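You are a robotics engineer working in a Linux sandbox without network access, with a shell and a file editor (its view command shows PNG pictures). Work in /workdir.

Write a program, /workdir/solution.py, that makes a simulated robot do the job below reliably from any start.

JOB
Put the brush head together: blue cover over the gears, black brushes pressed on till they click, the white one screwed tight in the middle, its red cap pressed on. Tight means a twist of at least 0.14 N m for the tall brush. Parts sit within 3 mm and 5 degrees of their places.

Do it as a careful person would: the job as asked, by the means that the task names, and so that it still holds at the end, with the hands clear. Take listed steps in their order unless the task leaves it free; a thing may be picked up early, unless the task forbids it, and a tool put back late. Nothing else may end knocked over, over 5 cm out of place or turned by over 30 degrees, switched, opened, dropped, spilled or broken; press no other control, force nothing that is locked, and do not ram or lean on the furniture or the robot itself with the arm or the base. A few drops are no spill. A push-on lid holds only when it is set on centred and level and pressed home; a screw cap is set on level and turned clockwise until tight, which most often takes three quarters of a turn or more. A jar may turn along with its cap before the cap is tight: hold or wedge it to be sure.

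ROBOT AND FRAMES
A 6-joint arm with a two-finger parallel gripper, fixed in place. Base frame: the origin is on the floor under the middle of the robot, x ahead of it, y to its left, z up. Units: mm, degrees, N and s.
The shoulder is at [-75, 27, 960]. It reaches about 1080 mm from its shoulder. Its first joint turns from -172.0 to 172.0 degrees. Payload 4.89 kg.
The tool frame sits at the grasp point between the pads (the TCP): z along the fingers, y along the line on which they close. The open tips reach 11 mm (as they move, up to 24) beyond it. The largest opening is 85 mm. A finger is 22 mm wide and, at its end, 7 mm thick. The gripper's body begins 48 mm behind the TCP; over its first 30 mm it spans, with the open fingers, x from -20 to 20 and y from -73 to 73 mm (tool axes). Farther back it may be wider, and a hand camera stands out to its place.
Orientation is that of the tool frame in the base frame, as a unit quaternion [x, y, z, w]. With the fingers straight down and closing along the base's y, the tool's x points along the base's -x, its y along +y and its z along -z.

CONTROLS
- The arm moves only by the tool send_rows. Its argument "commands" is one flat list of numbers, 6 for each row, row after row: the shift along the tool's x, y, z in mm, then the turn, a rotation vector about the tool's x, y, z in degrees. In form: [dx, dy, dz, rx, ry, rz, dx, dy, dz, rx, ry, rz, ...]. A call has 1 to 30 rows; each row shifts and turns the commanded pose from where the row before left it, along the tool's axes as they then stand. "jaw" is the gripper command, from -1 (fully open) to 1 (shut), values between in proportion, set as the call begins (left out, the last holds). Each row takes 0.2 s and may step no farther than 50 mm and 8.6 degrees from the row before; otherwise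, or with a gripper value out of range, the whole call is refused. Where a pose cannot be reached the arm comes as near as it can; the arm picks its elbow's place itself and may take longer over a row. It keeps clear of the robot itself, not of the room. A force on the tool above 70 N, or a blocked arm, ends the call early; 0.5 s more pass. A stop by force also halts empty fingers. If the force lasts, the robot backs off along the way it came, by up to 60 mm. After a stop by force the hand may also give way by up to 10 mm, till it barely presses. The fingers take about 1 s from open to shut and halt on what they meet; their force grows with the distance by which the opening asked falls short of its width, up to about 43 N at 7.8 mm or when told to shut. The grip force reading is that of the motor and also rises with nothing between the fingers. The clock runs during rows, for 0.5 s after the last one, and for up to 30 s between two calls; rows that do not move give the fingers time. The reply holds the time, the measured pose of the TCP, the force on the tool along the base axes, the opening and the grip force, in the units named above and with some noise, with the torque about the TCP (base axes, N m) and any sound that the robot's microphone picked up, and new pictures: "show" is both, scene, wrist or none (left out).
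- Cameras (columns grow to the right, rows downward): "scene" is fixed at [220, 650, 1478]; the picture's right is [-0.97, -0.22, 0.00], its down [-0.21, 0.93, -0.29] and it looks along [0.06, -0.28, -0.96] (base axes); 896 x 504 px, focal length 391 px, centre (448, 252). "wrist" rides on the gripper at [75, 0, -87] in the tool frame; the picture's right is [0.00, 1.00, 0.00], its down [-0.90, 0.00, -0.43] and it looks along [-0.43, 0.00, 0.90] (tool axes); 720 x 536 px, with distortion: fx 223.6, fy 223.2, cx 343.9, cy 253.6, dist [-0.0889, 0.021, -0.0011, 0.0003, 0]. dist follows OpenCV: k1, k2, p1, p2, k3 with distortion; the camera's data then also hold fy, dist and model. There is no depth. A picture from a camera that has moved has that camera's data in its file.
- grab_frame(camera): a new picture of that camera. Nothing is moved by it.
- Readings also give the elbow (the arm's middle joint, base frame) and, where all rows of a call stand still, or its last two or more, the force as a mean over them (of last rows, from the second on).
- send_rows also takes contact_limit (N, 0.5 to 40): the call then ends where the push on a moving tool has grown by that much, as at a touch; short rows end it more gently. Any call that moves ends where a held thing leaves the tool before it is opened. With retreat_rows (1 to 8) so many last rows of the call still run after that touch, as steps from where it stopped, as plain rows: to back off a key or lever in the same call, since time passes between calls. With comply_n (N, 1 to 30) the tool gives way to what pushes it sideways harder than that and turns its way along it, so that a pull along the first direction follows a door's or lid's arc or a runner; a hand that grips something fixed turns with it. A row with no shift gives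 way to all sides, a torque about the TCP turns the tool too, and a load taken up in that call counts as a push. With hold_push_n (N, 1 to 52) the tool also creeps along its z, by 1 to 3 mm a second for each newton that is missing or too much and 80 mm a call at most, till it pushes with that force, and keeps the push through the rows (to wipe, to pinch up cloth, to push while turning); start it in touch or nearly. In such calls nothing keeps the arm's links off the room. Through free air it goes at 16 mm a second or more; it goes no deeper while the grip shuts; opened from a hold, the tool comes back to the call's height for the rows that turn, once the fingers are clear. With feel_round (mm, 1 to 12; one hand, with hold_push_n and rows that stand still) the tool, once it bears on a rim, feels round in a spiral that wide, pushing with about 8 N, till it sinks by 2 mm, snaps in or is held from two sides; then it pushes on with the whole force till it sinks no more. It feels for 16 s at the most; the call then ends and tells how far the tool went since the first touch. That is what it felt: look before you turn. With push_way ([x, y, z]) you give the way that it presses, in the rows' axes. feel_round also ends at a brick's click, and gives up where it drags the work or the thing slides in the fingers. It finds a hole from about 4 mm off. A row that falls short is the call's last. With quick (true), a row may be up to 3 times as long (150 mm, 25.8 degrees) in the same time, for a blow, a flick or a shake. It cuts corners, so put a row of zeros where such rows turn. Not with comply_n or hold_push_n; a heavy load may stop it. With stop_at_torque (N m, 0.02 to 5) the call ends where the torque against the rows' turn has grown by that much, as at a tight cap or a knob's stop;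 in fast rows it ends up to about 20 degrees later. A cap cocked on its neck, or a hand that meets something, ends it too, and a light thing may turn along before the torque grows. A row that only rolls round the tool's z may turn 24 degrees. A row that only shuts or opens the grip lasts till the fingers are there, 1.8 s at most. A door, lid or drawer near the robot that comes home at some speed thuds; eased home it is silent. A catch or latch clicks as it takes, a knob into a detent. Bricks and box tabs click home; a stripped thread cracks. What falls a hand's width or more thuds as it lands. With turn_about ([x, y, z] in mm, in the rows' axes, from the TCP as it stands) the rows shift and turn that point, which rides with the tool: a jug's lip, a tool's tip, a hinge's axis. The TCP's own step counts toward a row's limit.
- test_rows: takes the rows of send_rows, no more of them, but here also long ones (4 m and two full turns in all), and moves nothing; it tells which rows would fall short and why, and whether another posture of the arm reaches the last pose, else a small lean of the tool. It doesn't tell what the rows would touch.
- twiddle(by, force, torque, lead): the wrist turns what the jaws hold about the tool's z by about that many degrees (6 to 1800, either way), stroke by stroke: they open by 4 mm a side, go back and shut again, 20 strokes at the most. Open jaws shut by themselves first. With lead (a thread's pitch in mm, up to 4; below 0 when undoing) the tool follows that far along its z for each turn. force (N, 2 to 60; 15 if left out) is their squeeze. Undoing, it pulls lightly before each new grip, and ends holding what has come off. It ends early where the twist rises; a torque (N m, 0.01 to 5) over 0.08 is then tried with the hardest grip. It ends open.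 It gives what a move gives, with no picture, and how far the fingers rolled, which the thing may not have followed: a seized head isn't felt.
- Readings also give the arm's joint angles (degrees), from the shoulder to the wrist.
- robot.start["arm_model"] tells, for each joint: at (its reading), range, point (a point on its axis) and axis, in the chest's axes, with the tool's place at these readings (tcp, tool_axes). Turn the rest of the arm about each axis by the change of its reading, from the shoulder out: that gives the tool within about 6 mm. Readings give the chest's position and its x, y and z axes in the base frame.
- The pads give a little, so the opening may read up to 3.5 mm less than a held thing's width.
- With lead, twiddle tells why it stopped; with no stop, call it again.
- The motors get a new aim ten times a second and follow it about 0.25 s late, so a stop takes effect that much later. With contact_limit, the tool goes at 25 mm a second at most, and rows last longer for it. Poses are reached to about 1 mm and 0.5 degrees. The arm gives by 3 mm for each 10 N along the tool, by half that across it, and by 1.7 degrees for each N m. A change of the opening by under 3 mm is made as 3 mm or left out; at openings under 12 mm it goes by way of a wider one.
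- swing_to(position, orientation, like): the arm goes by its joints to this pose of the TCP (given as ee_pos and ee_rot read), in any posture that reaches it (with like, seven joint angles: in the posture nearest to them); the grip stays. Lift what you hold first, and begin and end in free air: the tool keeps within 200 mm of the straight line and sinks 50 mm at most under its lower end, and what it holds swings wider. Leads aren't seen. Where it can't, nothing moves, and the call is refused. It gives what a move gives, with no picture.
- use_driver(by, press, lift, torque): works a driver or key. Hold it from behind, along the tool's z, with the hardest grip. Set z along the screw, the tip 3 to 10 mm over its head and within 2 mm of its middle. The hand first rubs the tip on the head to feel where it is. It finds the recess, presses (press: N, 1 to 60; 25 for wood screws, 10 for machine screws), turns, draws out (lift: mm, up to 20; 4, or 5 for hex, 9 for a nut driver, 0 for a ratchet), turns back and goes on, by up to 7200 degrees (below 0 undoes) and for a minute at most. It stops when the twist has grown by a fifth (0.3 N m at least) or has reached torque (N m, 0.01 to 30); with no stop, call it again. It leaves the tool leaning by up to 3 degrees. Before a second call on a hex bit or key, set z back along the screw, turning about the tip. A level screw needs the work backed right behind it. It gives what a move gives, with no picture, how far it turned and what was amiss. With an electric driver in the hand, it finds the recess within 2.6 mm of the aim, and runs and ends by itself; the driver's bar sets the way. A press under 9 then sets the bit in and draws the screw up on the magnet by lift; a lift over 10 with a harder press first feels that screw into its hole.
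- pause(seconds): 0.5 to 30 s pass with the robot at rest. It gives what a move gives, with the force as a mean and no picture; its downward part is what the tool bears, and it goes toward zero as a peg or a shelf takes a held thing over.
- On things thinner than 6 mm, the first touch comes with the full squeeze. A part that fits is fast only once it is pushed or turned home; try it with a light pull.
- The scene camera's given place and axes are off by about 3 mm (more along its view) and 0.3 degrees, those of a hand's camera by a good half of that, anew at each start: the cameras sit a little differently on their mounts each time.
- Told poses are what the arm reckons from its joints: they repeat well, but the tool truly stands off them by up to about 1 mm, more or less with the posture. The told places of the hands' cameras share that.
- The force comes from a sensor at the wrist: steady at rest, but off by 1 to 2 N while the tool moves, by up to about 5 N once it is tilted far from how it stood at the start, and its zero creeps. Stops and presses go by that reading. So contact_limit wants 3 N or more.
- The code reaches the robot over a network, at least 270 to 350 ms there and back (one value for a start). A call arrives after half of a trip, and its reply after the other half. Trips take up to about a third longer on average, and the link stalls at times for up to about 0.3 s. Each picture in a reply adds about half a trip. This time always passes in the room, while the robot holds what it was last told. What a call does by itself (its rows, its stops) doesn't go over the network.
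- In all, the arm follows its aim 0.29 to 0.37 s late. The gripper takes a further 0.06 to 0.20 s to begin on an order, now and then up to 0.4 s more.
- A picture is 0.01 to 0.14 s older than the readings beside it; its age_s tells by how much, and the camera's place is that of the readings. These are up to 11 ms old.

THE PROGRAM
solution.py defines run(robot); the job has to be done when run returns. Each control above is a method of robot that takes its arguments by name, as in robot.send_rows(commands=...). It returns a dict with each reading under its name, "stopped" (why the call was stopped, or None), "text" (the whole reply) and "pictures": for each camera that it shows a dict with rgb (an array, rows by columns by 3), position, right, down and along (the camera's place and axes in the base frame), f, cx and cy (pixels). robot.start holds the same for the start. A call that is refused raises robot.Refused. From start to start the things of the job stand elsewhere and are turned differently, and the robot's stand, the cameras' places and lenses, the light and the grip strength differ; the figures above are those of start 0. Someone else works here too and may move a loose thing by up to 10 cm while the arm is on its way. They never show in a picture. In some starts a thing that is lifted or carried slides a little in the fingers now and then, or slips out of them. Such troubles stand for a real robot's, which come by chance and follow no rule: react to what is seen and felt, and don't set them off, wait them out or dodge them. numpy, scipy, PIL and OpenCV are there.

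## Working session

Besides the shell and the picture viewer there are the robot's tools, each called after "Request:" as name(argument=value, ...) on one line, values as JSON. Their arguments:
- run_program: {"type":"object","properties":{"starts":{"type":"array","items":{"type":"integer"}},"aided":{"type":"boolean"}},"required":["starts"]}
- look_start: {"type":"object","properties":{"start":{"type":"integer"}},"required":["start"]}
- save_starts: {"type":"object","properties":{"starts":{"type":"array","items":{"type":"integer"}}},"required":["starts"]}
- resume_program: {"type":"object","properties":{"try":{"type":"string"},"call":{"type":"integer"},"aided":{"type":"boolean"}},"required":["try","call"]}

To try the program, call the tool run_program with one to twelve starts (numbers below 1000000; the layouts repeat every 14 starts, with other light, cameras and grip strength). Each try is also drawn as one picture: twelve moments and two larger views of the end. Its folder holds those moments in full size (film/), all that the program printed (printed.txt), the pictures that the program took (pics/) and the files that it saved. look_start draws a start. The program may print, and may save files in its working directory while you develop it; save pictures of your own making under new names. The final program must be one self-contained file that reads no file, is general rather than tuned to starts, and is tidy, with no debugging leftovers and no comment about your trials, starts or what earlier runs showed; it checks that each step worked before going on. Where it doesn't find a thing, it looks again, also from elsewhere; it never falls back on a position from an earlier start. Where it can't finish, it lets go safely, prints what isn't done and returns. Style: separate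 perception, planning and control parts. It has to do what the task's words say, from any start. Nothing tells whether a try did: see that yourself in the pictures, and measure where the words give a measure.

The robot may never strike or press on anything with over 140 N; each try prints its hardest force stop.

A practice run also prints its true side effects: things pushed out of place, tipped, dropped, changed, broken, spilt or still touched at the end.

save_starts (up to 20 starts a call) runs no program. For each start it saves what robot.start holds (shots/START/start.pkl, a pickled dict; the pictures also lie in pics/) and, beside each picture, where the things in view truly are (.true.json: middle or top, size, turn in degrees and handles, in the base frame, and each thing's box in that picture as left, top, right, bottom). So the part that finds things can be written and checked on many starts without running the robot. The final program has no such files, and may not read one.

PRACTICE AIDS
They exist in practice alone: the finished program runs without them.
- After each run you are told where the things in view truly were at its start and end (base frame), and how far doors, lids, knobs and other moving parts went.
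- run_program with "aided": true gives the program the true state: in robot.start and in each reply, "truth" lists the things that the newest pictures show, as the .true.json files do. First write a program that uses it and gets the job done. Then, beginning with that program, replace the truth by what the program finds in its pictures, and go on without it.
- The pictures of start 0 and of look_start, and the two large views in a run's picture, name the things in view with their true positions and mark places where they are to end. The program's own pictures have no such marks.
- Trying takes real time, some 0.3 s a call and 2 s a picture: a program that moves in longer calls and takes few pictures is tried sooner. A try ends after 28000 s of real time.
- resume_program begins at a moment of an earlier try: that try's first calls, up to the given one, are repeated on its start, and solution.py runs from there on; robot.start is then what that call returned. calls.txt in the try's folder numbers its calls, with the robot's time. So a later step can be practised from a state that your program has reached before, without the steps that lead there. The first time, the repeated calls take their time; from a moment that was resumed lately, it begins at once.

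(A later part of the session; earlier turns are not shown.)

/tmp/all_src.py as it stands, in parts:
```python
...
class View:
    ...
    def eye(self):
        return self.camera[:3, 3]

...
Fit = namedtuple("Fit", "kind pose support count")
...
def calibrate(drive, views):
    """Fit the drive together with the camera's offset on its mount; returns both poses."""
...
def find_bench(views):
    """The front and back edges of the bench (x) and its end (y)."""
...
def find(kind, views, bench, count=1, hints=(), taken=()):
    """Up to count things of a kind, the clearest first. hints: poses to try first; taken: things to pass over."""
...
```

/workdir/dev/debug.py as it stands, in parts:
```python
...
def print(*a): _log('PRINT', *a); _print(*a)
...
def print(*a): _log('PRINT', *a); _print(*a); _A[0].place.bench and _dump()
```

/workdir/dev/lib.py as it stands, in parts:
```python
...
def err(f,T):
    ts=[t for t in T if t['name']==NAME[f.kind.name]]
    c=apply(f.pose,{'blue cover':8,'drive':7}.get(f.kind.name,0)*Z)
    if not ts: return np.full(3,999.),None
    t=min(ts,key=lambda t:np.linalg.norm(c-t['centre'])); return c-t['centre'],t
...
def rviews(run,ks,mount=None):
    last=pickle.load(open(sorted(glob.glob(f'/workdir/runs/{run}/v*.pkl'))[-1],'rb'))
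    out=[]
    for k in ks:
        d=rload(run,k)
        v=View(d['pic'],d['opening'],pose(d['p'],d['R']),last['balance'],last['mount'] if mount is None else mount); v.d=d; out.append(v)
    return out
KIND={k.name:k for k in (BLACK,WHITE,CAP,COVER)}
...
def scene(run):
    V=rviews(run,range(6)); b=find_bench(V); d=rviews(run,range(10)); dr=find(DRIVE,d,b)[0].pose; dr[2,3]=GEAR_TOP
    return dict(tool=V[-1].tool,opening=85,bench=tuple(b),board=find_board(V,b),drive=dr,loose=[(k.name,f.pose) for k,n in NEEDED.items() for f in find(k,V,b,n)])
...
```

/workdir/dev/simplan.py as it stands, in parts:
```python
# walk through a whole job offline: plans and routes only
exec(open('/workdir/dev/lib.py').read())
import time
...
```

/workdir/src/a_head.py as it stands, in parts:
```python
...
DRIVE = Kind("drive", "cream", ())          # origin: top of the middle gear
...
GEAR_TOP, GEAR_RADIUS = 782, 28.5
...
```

Request:
run_program(starts=[22,23,24,25,26,27], aided=true)

```text
start 22: the program ran to its end; ended at 62 s after 22 calls; force stops 0; side effects: none; picture: runs/017_start22/film.png
truly, at the start (base frame, mm): brush drive middle [630.0, 610.0, 786.0], turned -90.0 degrees; gear cover middle [651.0, 827.0, 779.0], turned 51.0 degrees; short brush middle [495.0, 513.0, 777.0], turned -82.0 degrees; short brush middle [746.0, 450.0, 777.0], turned -50.0 degrees; short brush middle [538.0, 390.0, 785.0], turned 115.0 degrees; short brush middle [507.0, 313.0, 781.0], turned 178.0 degrees; tall brush middle [694.0, 365.0, 786.0], turned -178.0 degrees; bumper cap middle [608.0, 168.0, 762.0], turned 87.0 degrees; brush head brush board middle [620.0, 365.0, 762.0], turned -90.0 degrees
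truly, at the end (base frame, mm): brush drive middle [630.0, 610.0, 786.0], turned -90.0 degrees; gear cover middle [651.0, 827.0, 779.0], turned 51.0 degrees; short brush middle [495.0, 513.0, 777.0], turned -82.0 degrees; short brush middle [746.0, 450.0, 777.0], turned -50.0 degrees; short brush middle [538.0, 390.0, 785.0], turned 115.0 degrees; short brush middle [507.0, 313.0, 781.0], turned 178.0 degrees; tall brush middle [694.0, 365.0, 786.0], turned -178.0 degrees; brush head cover board middle [605.0, 821.0, 758.0], turned -91.0 degrees; brush head brush board middle [620.0, 365.0, 762.0], turned -90.0 degrees; water glass middle [970.0, 754.0, 903.0], turned -178.0 degrees; water glass middle [971.0, 846.0, 903.0], turned -178.0 degrees; water glass middle [1061.0, 754.0, 903.0], turned 177.0 degrees

start 23: the program ran to its end; ended at 59 s after 22 calls; force stops 0; side effects: none; picture: runs/017_start23/film.png
truly, at the start (base frame, mm): brush drive middle [442.0, 676.0, 786.0], turned -88.0 degrees; gear cover middle [364.0, 972.0, 776.0], turned 176.0 degrees; short brush middle [555.0, 214.0, 777.0], turned 96.0 degrees; short brush middle [595.0, 493.0, 777.0], turned -138.0 degrees; short brush middle [485.0, 480.0, 832.0], turned -99.0 degrees; short brush middle [466.0, 171.0, 777.0], turned -122.0 degrees; tall brush middle [357.0, 391.0, 786.0], turned 64.0 degrees; bumper cap middle [322.0, 320.0, 768.0], turned -130.0 degrees; brush head brush board middle [429.0, 403.0, 762.0], turned -99.0 degrees
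truly, at the end (base frame, mm): brush drive middle [442.0, 676.0, 786.0], turned -88.0 degrees; gear cover middle [364.0, 972.0, 776.0], turned 176.0 degrees; short brush middle [555.0, 214.0, 777.0], turned 96.0 degrees; short brush middle [595.0, 493.0, 777.0], turned -138.0 degrees; short brush middle [485.0, 480.0, 832.0], turned -99.0 degrees; short brush middle [466.0, 171.0, 777.0], turned -122.0 degrees; tall brush middle [357.0, 391.0, 786.0], turned 64.0 degrees; bumper cap middle [322.0, 320.0, 768.0], turned -130.0 degrees; brush head cover board middle [406.0, 890.0, 758.0], turned -82.0 degrees; brush head brush board middle [429.0, 403.0, 762.0], turned -99.0 degrees; water glass middle [820.0, 804.0, 903.0], turned -178.0 degrees; water glass middle [821.0, 896.0, 903.0], turned -178.0 degrees
truly, parts that move: cutlery burnisher power switch turns from 0 (shut) to 90 (open) degrees: 90 at the start, 90 to 90 on the way, 90 at the end; cutlery burnisher lid turns from 0 (shut) to 83 (open) degrees: -0 at the start, -0 to -0 on the way, -0 at the end

start 24: the program ran to its end; ended at 57 s after 22 calls; force stops 0; side effects: none; picture: runs/017_start24/film.png
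truly, at the start (base frame, mm): brush drive middle [580.0, 660.0, 786.0], turned -90.0 degrees; gear cover middle [528.0, 849.0, 776.0], turned 98.0 degrees; short brush middle [458.0, 541.0, 778.0], turned 112.0 degrees; short brush middle [430.0, 394.0, 777.0], turned 27.0 degrees; short brush middle [407.0, 625.0, 777.0], turned -118.0 degrees; short brush middle [698.0, 311.0, 776.0], turned 48.0 degrees; tall brush middle [741.0, 486.0, 778.0], turned -146.0 degrees; bumper cap middle [488.0, 238.0, 762.0], turned -136.0 degrees; cutlery burnisher power switch middle [930.0, 59.0, 935.0], turned to 90.0 degrees (shut 0.0, open 90.0)
truly, at the end (base frame, mm): brush drive middle [580.0, 660.0, 786.0], turned -90.0 degrees; gear cover middle [528.0, 849.0, 776.0], turned 98.0 degrees; short brush middle [458.0, 541.0, 778.0], turned 112.0 degrees; short brush middle [430.0, 394.0, 777.0], turned 27.0 degrees; short brush middle [407.0, 625.0, 777.0], turned -118.0 degrees; short brush middle [698.0, 311.0, 776.0], turned 48.0 degrees; tall brush middle [741.0, 486.0, 778.0], turned -146.0 degrees; bumper cap middle [488.0, 238.0, 762.0], turned -136.0 degrees; brush head cover board middle [611.0, 862.0, 758.0], turned -95.0 degrees; brush head brush board middle [570.0, 415.0, 762.0], turned -90.0 degrees; water glass middle [920.0, 804.0, 903.0], turned -178.0 degrees; water glass middle [921.0, 896.0, 903.0], turned -178.0 degrees; doser leaflet middle [549.0, 660.0, 543.0], turned -90.0 degrees; water glass middle [1011.0, 804.0, 903.0], turned 177.0 degrees
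truly, parts that move: cutlery burnisher power switch turns from 0 (shut) to 90 (open) degrees: 90 at the start, 90 to 90 on the way, 90 at the end

start 25: the program ran to its end; ended at 58 s after 22 calls; force stops 0; side effects: none; picture: runs/017_start25/film.png
truly, at the start (base frame, mm): brush drive middle [580.0, 610.0, 786.0], turned -90.0 degrees; gear cover middle [596.0, 904.0, 776.0], turned -84.0 degrees; short brush middle [556.0, 435.0, 785.0], turned -60.0 degrees; short brush middle [536.0, 251.0, 785.0], turned 102.0 degrees; short brush middle [710.0, 504.0, 777.0], turned -6.0 degrees; short brush middle [644.0, 248.0, 784.0], turned 148.0 degrees; tall brush middle [437.0, 484.0, 778.0], turned 62.0 degrees; bumper cap middle [463.0, 373.0, 762.0], turned -6.0 degrees; brush head brush board middle [570.0, 365.0, 762.0], turned -90.0 degrees
truly, at the end (base frame, mm): brush drive middle [580.0, 610.0, 786.0], turned -90.0 degrees; gear cover middle [596.0, 904.0, 776.0], turned -84.0 degrees; short brush middle [556.0, 435.0, 785.0], turned -60.0 degrees; short brush middle [710.0, 504.0, 777.0], turned -6.0 degrees; tall brush middle [437.0, 484.0, 778.0], turned 62.0 degrees; bumper cap middle [463.0, 373.0, 762.0], turned -6.0 degrees; brush head cover board middle [570.0, 820.0, 758.0], turned -90.0 degrees; brush head brush board middle [570.0, 365.0, 762.0], turned -90.0 degrees; water glass middle [920.0, 754.0, 903.0], turned -178.0 degrees; water glass middle [921.0, 846.0, 903.0], turned -178.0 degrees

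start 26: the program ran to its end; ended at 62 s after 22 calls; force stops 0; side effects: none; picture: runs/017_start26/film.png
truly, at the start (base frame, mm): brush drive middle [601.0, 664.0, 786.0], turned -92.0 degrees; gear cover middle [591.0, 886.0, 778.0], turned -127.0 degrees; short brush middle [505.0, 231.0, 777.0], turned -151.0 degrees; short brush middle [452.0, 568.0, 776.0], turned 92.0 degrees; short brush middle [442.0, 670.0, 777.0], turned 61.0 degrees; short brush middle [460.0, 416.0, 780.0], turned 98.0 degrees; tall brush middle [701.0, 340.0, 778.0], turned 81.0 degrees; bumper cap middle [436.0, 339.0, 762.0], turned -42.0 degrees; cutlery burnisher power switch middle [930.0, 59.0, 935.0], turned to 90.0 degrees (shut 0.0, open 90.0)
truly, at the end (base frame, mm): brush drive middle [601.0, 664.0, 786.0], turned -92.0 degrees; gear cover middle [591.0, 886.0, 778.0], turned -127.0 degrees; short brush middle [505.0, 231.0, 777.0], turned -151.0 degrees; short brush middle [452.0, 568.0, 776.0], turned 92.0 degrees; short brush middle [442.0, 670.0, 777.0], turned 61.0 degrees; short brush middle [460.0, 416.0, 780.0], turned 98.0 degrees; tall brush middle [701.0, 340.0, 778.0], turned 81.0 degrees; bumper cap middle [436.0, 339.0, 762.0], turned -42.0 degrees; brush head cover board middle [662.0, 860.0, 758.0], turned -87.0 degrees; brush head brush board middle [570.0, 415.0, 762.0], turned -90.0 degrees; water glass middle [920.0, 804.0, 903.0], turned -178.0 degrees; water glass middle [921.0, 896.0, 903.0], turned -178.0 degrees; water glass middle [1011.0, 804.0, 903.0], turned 177.0 degrees; doser leaflet middle [549.0, 660.0, 543.0], turned -90.0 degrees; water glass middle [1007.0, 894.0, 903.0], turned -179.0 degrees
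truly, parts that move: cutlery burnisher power switch turns from 0 (shut) to 90 (open) degrees: 90 at the start, 90 to 90 on the way, 90 at the end

start 27: the program ran to its end; ended at 58 s after 22 calls; force stops 0; side effects: none; picture: runs/017_start27/film.png
truly, at the start (base frame, mm): brush drive middle [644.0, 703.0, 786.0], turned -95.0 degrees; gear cover middle [464.0, 918.0, 777.0], turned 175.0 degrees; short brush middle [652.0, 247.0, 777.0], turned -177.0 degrees; short brush middle [728.0, 435.0, 776.0], turned -113.0 degrees; short brush middle [493.0, 717.0, 777.0], turned 81.0 degrees; short brush middle [521.0, 283.0, 777.0], turned 92.0 degrees; tall brush middle [436.0, 482.0, 778.0], turned -32.0 degrees; bumper cap middle [725.0, 536.0, 762.0], turned 12.0 degrees; brush head brush board middle [570.0, 465.0, 762.0], turned -90.0 degrees
truly, at the end (base frame, mm): brush drive middle [644.0, 703.0, 786.0], turned -95.0 degrees; gear cover middle [464.0, 918.0, 777.0], turned 175.0 degrees; short brush middle [493.0, 717.0, 777.0], turned 81.0 degrees; short brush middle [521.0, 283.0, 777.0], turned 92.0 degrees; tall brush middle [436.0, 482.0, 778.0], turned -32.0 degrees; bumper cap middle [725.0, 536.0, 762.0], turned 12.0 degrees; brush head cover board middle [535.0, 907.0, 758.0], turned -93.0 degrees; water glass middle [920.0, 854.0, 903.0], turned -178.0 degrees; brush head brush board middle [570.0, 465.0, 762.0], turned -90.0 degrees; water glass middle [921.0, 946.0, 903.0], turned -178.0 degrees; water glass middle [1011.0, 854.0, 903.0], turned 177.0 degrees; water glass middle [1007.0, 944.0, 903.0], turned -179.0 degrees
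truly, parts that move: cutlery burnisher power switch turns from 0 (shut) to 90 (open) degrees: 90 at the start, 90 to 90 on the way, 90 at the end
```

```bash
cd /workdir && python - <<'EOF'
p='dev/lib.py'; s=open(p).read()
s=s.replace("V=rviews(run,range(6)); b=find_bench(V); d=rviews(run,range(10)); dr=find(DRIVE,d,b)[0].pose; dr[2,3]=GEAR_TOP",
"d=rviews(run,range(10),np.eye(4)); V=d[:6]; b=find_bench(V); dr,m=calibrate(find(DRIVE,V,b)[0].pose,d); scene.V=d")
open(p,'w').write(s)
EOF
cat > /tmp/t.py <<'EOF'
exec(open('/workdir/dev/lib.py').read())
for s in map(int,sys.argv[1:]):
    run=glob.glob(f'/workdir/runs/01[457]_start{s}')[0].split('/')[-1]
    sc=scene(run); pickle.dump(sc,open(f'/workdir/dev/scenes/{s%14}.pkl','wb')); T=[t for v in scene.V for t in v.d['truth']]
    print(s,sc['bench'],'drive',err(Fit(DRIVE,sc['drive'],0,0),T)[0],' '.join('%s%s'%(n[0],np.round(err(Fit(KIND[n],p,0,0),T)[0]).astype(int)) for n,p in sc['loose']),flush=True)
EOF
python /tmp/t.py 14 15 16 17 18 19 20 & python /tmp/t.py 21 22 23 24 25 26 27; wait; python dev/simplan.py 0 1 2 3 4 5 6 & python dev/simplan.py 7 8 9 10 11 12 13; wait
```

```text
21 (284.0, 666.0, -76.0) drive [ 0.1 -1.2  3. ] b[ 0 -1  1] b[-1  0 -2] b[ 0  0 -2] b[ 0  0 -2] b[-1 -1 -2] w[0 0 0] r[ 0  0 -1]
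14 (284.0, 666.0, 20.0) drive [0.5 0.1 3. ] b[1 0 2] b[ 0  1 -1] b[ 1  0 -3] b[ 0  0 -1] b[102 465   3] w[ 0  0 -2] r[0 1 0]
22 (432.0, 814.0, -76.0) drive [-0.8  0.1  3. ] b[-1  1  1] b[ 0  0 -3] b[ 0  0 -2] b[ 0  0 -1] b[ 1  1 -3] w[ 1  1 -1] r[ 0  0 -1]
15 (332.0, 714.0, -76.0) drive [ 0.2 -0.6  3. ] b[ 1 -1  2] b[ 1  0 -3] b[ 0  0 -1] b[ 1  0 -2] b[ 0  0 -1] w[ 0  0 -1] r[1 0 1]
23 (280.0, 662.0, -24.0) drive [-2.2  0.3  3. ] b[-2  0  0] b[-2  0 -1] b[-2  1  1] b[-2  1 -1] b[-2  1 -1] w[-3  1 -1] r[-1  1  1]
16 (284.0, 666.0, -28.0) drive [-1.3  0.7  3. ] b[-2  1  1] b[-1  1 -2] b[ 0  2 -2] b[-1  1 -1] b[-1  1 -1] w[-1  1 -1] r[-1  1  1]
24 (384.0, 766.0, -24.0) drive [-0.7 -0.2  3. ] b[0 0 1] b[ 0  1 -1] b[-1  0 -2] b[-1  0 -1] b[-1  0 -1] w[ 0  1 -1] r[-1  0  0]
17 (288.0, 670.0, -28.0) drive [0.9 0.2 3. ] b[ 2 -1  2] b[ 0  0 -1] b[ 0  0 -2] b[ 1  0 -2] b[ 0  0 -2] w[ 1  0 -2] r[ 0  0 -1]
25 (384.0, 766.0, -76.0) drive [ 0.1 -0.4  3. ] b[0 0 1] b[ 1  0 -2] b[ 0  0 -2] b[ 0  0 -1] b[ 0  0 -1] w[ 1  0 -1] r[1 0 1]
18 (384.0, 766.0, -72.0) drive [0.2 0.6 3. ] b[1 1 2] b[-1  1 -2] b[0 1 0] b[ 3  2 -4] b[ 0  1 -2] w[ 0  1 -3] r[0 1 0]
26 (384.0, 766.0, -24.0) drive [-0.8 -0.9  3. ] b[ 0 -1  1] b[ 0 -1 -1] b[0 0 0] b[-1  0 -1] b[-1 -1 -2] w[0 1 0] r[0 0 0]
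19 (284.0, 666.0, -80.0) drive [ 0.3 -0.9  3. ] b[1 0 1] b[ 1  0 -2] b[ 1 -1 -2] b[ 1  0 -2] b[ 2 -1 -2] w[ 1 -1 -1] r[2 0 1]
27 (384.0, 766.0, 24.0) drive [0.4 0.2 3. ] b[1 1 0] b[ 0  0 -2] b[ 0  0 -3] b[ 0  1 -1] b[0 1 1] w[ 1  0 -2] r[1 1 2]
20 (284.0, 666.0, -32.0) drive [ 0.1 -1.4  3. ] b[ 1 -1  2] b[ 1 -1 -1] b[ 0 -1 -1] b[-1  0 -3] b[ 1 -1  0] w[ 0 -1  0] r[ 1 -1  1]
0 blu c5.1 0s | bla c1.0 0s | bla c2.2 0s | bla-aside c1.3 0s | bla c1.2 0s | bla NOPLAN | whi c3.8 NOWAY1 1s | stroke 120 | red c3.3 1s
7 blu c2.3 0s | bla c4.2 1s | bla c6.3 0s | bla c0.9 0s | bla-aside c1.2 0s | bla c0.8 0s | whi c4.7 0s | stroke 120 | red c6.2 4s
1 blu c5.9 0s | bla c1.4 1s | bla c1.3 1s | bla c1.6 1s | bla c3.8 NOWAY1 NOWAY2 1s | whi c1.0 0s | stroke 120 | red c4.9 4s
8 blu NOPLAN | bla c0.9 1s | bla c1.3 0s | bla c1.8 0s | bla c3.4 0s | whi c3.5 0s | stroke 120 | red c5.8 5s
2 blu c3.1 0s | bla c0.8 0s | bla c1.5 0s | bla c2.9 0s | bla-aside c2.1 3s | bla c1.1 0s | whi c5.0 0s | stroke 120 | red c5.0 2s
9 blu c5.4 0s | bla c1.4 1s | bla c1.5 NOWAY1 1s | bla c3.5 1s | bla c5.2 NOWAY1 1s | whi c1.0 0s | stroke 120 | red c3.7 3s
3 blu c3.8 0s | bla c1.0 0s | bla c1.2 0s | bla c2.9 0s | bla-aside c1.6 0s | bla c1.0 0s | whi c1.3 0s | stroke 120 | red c5.9 3s
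4 blu c2.7 0s | bla c0.9 1s | bla c1.1 0s | bla c1.6 0s | bla c6.7 NOWAY1 0s | whi c1.2 0s | stroke 120 | red c4.6 1s
10 blu c2.9 0s | bla c2.1 1s | bla c3.9 NOWAY1 1s | bla c6.4 0s | bla-aside c1.3 1s | bla c1.0 0s | whi-aside c1.9 0s | whi c0.9 0s | stroke 120 | red c5.5 5s
5 blu c2.3 0s | bla c0.8 1s | bla c1.0 1s | bla c2.9 0s | bla c1.7 0s | whi c4.6 0s | stroke 120 | red c3.7 4s
11 blu NOPLAN | bla c1.0 1s | bla c2.2 1s | bla-aside c1.2 1s | bla c1.3 0s | bla-aside c1.6 1s | bla c1.4 0s | whi c1.5 0s | stroke 120 | red c4.3 2s
6 blu c5.2 0s | bla c1.8 NOWAY2 1s | bla c1.5 1s | bla c6.7 1s | bla-aside c1.3 1s | bla c1.2 0s | whi c1.2 0s | stroke 120 | red c3.8 2s
12 blu NOPLAN | bla c0.9 1s | bla c1.4 1s | bla c1.5 1s | bla c2.9 1s | whi c1.0 0s | stroke 120 | red c4.9 3s
13 blu c3.1 0s | bla c1.3 1s | bla c4.4 1s | bla-aside c1.3 1s | bla c0.9 0s | bla-aside c1.5 0s | bla c1.0 0s | whi c0.9 0s | stroke 90 | red c3.5 0s
```

```bash
cd /workdir && cat build.sh && wc -l src/* dev/*.py && cat src/a_head.py src/b_view.py
```

```text
#!/bin/bash
cd /workdir; cat src/[a-z]_*.py > solution.py
if [ "$1" != final ]; then
sed -i 's/^\( *\)\(rise = max(0, rise - THREAD_PITCH \* stroke.*\)$/\1\2; _log("  stroke twist %.2f"%twist, change[:3], squeeze)/' solution.py
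cat dev/debug.py >> solution.py; [ -n "$1" ] && cat $1 >> solution.py; fi
python -c "import solution" ; rm -rf __pycache__
  129 src/a_head.py
   95 src/b_view.py
  189 src/c_fit.py
  225 src/d_find.py
  393 src/e_plan.py
   95 src/f_arm.py
  490 src/g_job.py
   80 dev/base0.py
   34 dev/cam0.py
   14 dev/check.py
   50 dev/debug.py
   37 dev/exp0.py
   25 dev/inhand.py
   60 dev/lib.py
   11 dev/mont.py
    6 dev/pk.py
   27 dev/simplan.py
    8 dev/surv_view.py
   11 dev/t1.py
    2 dev/x_explore.py
 1981 total
"""Assemble the brush head: gear cover, four black brushes, white brush, red cap.

Units are mm, degrees and N. A pose is a 4 x 4 matrix in the base frame. The z axis of a part
points up once the part is mounted.

The file has five parts: geometry, perception, planning, control and the job itself.
"""
import itertools
from collections import namedtuple
from functools import partial

import cv2
import numpy as np
from scipy.spatial.transform import Rotation

# ======================================================================================
# Geometry: poses, the parts and the robot
# ======================================================================================

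X, Y, Z = np.eye(3)


def unit(v):
    v = np.asarray(v, float)
    return v / np.maximum(np.linalg.norm(v, axis=-1, keepdims=True), 1e-9)


def pose(position=(0, 0, 0), rotation=np.eye(3)):
    matrix = np.eye(4)
    matrix[:3, :3], matrix[:3, 3] = rotation, position
    return matrix


def turn(axis, degrees):
    return pose(rotation=Rotation.from_rotvec(unit(axis) * np.radians(degrees)).as_matrix())


def aimed(position, z_axis, x_hint=None):
    """The pose with this z axis whose x axis is nearest to the hint."""
    z = unit(z_axis)
    hint = np.eye(3)[np.argmin(abs(z))] if x_hint is None else np.asarray(x_hint, float)
    x = unit(hint - z * (hint @ z))
    return pose(position, np.column_stack([x, np.cross(z, x), z]))


def inverse(matrix):
    return pose(-matrix[:3, 3] @ matrix[:3, :3], matrix[:3, :3].T)


def apply(matrix, points):
    return np.asarray(points, float) @ matrix[:3, :3].T + matrix[:3, 3]


def moved(matrix, shift):
    return pose(shift) @ matrix


def screw(step):
    """The pose for a shift and a rotation vector in degrees."""
    return pose(step[:3], Rotation.from_rotvec(np.radians(step[3:])).as_matrix())


def step_between(start, end):
    relative = inverse(start) @ end
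    return np.r_[relative[:3, 3], np.degrees(Rotation.from_matrix(relative[:3, :3]).as_rotvec())]


def angle_between(a, b):
    return np.degrees(np.arccos(np.clip(unit(a) @ unit(b), -1, 1)))


def bearing_of(direction):
    return np.degrees(np.arctan2(direction[1], direction[0]))


def distance(a, b):
    return np.linalg.norm(a[:3, 3] - b[:3, 3])


def ramp(value, zero, one):
    return np.clip((value - zero) / (one - zero), 0, 1)


# A round part is a stack of drums along its z axis, measured from its middle.
Drum = namedtuple("Drum", "radius low high colour rounding", defaults=[0])
Kind = namedtuple("Kind", "name colour drums")

BLACK = Kind("black brush", "black", (Drum(26.7, -35.5, 47, "black"), Drum(11.5, -74, -35.5, "grey"),
                                      Drum(10.8, 47, 74, "grey")))
WHITE = Kind("white brush", "cream", (Drum(27.5, -59, 59, "cream"), Drum(11.5, -98, -59, "grey"),
                                      Drum(10.8, 59, 86, "grey"), Drum(5.2, 86, 98, "grey")))
CAP = Kind("red cap", "red", (Drum(14.2, -11.3, 11.3, "red", 3.5),))
COVER = Kind("blue cover", "blue", ())      # origin: middle of the plate's top; fins along x
DRIVE = Kind("drive", "cream", ())          # origin: top of the middle gear

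BENCH_TOP, BENCH_DEPTH, BENCH_LENGTH = 750, 382, 1380
BOARD_HALF, BOARD_TOP, PEG_TOP = (125, 85), 758, 774
PEGS = [(x, y) for x in (-85, 0, 85) for y in (-43, 43)]
GEAR_TOP, GEAR_RADIUS = 782, 28.5
SPINDLES = 42.4 * np.array([[0, 0, 0], [1, 1, 0], [-1, 1, 0], [-1, -1, 0], [1, -1, 0]])
SPINDLE_TIPS = (810, 822, 822, 822, 822)
COVER_HALF, COVER_THICKNESS, HOLE_RADIUS = 78, 4, 10
FIN_MIDDLE, FIN_HALF = np.array([60, 0, 10]), np.array([15, 4, 10])
COVER_SEAT, BRUSH_SEAT, CAP_SEAT = 787, 790, 974

CAMERA_IN_TOOL = np.array([75, 0, -87])
FULL_OPENING = 85


def knuckle(opening):
    """The tool z of the fingers' last joint, which swings forward as they close."""
    return -77.5 + np.sqrt(57.5 ** 2 - (opening / 2 - 5.7) ** 2)


def fingertip(opening):
    return knuckle(opening) + 44.5


def finger_balls(opening):
    """Balls (x, y, z, radius in the tool frame) that fill both fingers."""
    y, z = opening / 2, knuckle(opening)
    balls = [(x, y + 3.7, z + along, 4) for x in (-7.3, 0, 7.3) for along in (40.8, 33, 25, 17, 10)]
    balls += [(x, y + out, z + along, 8) for x in (-5.5, 5.5)
              for out, along in ((9, 2), (12, 11), (20, 0), (25, -7))]
    for share in (0.25, 0.5, 0.75):
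        balls += [(x, 13 + share * (y - 5.5), -77.5 + share * (z + 77.5), 8) for x in (-12, 12)]
        balls.append((0, 58 + share * (y - 32.5), -80 + share * (z + 73), 13))
    balls = np.array(balls)
    return np.vstack([balls, balls * [1, -1, 1, 1]])


# ======================================================================================
# Perception
# ======================================================================================

def sample(image, pixels, outside=0.0):
    """Bilinear values of an image at an array of pixels, rows by columns by 2."""
    pixels = np.clip(pixels, -1e4, 1e4).astype(np.float32)
    return cv2.remap(image, pixels[..., 0], pixels[..., 1], cv2.INTER_LINEAR,
                     borderMode=cv2.BORDER_CONSTANT, borderValue=outside)


def blur(image, sigma):
    return cv2.GaussianBlur(image, (0, 0), sigma)


def grey_balance(pictures):
    """The colour that the steel of the bench has in these pictures, at unit brightness."""
    pixels = np.vstack([picture["rgb"][:260:2, 250:440:2].reshape(-1, 3) for picture in pictures])
    pixels = pixels.astype(np.float32)
    light = pixels.mean(1)
    plain = (np.ptp(pixels, axis=1) < 0.18 * light) & (light > 50) & (light < 190)
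    if plain.sum() < 100:
        return np.ones(3, np.float32)
    return np.median(pixels[plain] / light[plain, None], axis=0)


class View:
    """A picture of the hand camera: its lens, its place and maps of how well colours match."""

    def __init__(self, picture, opening, tool, balance, mount=np.eye(4)):
        self.focal = np.array([picture["f"], picture.get("fy", picture["f"])])
        self.centre = np.array([picture["cx"], picture["cy"]])
        self.lens = picture.get("dist", [0] * 5)
        self.told = aimed(picture["position"], picture["along"], picture["right"])
        self.camera = self.told @ mount
        self.tool = tool
        self.clear = np.zeros(picture["rgb"].shape[:2], np.float32)
        self.clear[3:380, 3:-3] = 1
        fingers = finger_balls(opening)
        self.hide(apply(tool, fingers[:, :3]), fingers[:, 3] + 2.5)
        self.rgb = blur(picture["rgb"].astype(np.float32), 0.7) / balance
        self._map_colours()

    def _map_colours(self):
        """match: how well a pixel has a colour, 0 to 1. tone: a map that drops at its border."""
        red, green, blue = self.rgb.transpose(2, 0, 1)
        light = self.rgb.mean(2)
        colourful = np.ptp(self.rgb, axis=2) / (light + 25)
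        glare = blur(ramp(light, 215, 230), 1.0)
        warm = blur((red - blue) / (light + 8) * (1 - glare), 1.3)
        plain = ramp(blur(abs(red - green) / (light + 8), 1.0), 0.13, 0.07)
        cream = ramp(warm, 0.03, 0.11) * plain * ramp(blur(light, 2.0), 20, 40)
        redness = (red - np.maximum(green, blue)) / (red + 15)
        self.match = {
            "dark": ramp(np.log(light + 1), np.log(110), np.log(22)) * ramp(colourful, 0.45, 0.25),
            "green": ramp((green - np.maximum(red, blue)) / (green + 20), 0.06, 0.16),
            "black": ramp(blur(light, 0.8), 75, 40) * ramp(colourful, 0.45, 0.25),
            "cream": cream,
            "gear": np.maximum(cream, 0.7 * glare),
            "red": ramp(redness, 0.12, 0.35),
            "blue": ramp((blue - np.maximum(red, green)) / (blue + 20), 0.12, 0.35),
            "grey": ramp(colourful, 0.4, 0.25) * (1 - 0.7 * cream),
        }
        self.tone = {"black": -light, "cream": 100 * cream, "gear": blur(light, 1.6),
                     "red": 150 * np.maximum(redness, 0), "blue": blue - (red + green) / 2,
                     "grey": self.rgb}

    @property
    def eye(self):
        return self.camera[:3, 3]

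    def project(self, points):
        local = (np.asarray(points, float) - self.eye) @ self.camera[:3, :3]
        x, y = np.moveaxis(local[..., :2] / np.maximum(local[..., 2:], 1), -1, 0)
        k1, k2, p1, p2, k3 = self.lens
        r = x * x + y * y
        gain = 1 + r * (k1 + r * (k2 + r * k3))
        bent = np.stack([x * gain + 2 * p1 * x * y + p2 * (r + 2 * x * x),
                         y * gain + p1 * (r + 2 * y * y) + 2 * p2 * x * y], -1)
        return bent * self.focal + self.centre

    def hide(self, centres, radii):
        """Leave out what these balls cover in the picture."""
        depths = (centres - self.eye) @ self.camera[:3, 2]
        for pixel, depth, radius in zip(self.project(centres), depths, radii):
            if depth > radius and abs(pixel).max() < 2000:
                cv2.circle(self.clear, tuple(int(v) for v in pixel.round()),
                           int(self.focal[0] * radius / depth + 1), 0, -1)

    def look_up(self, colour, points):
        """How well the colour matches at a grid of points; nan where they are not in sight."""
        pixels = self.project(points)
        return np.where(sample(self.clear, pixels) > 0.5, sample(self.match[colour], pixels), np.nan)
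```

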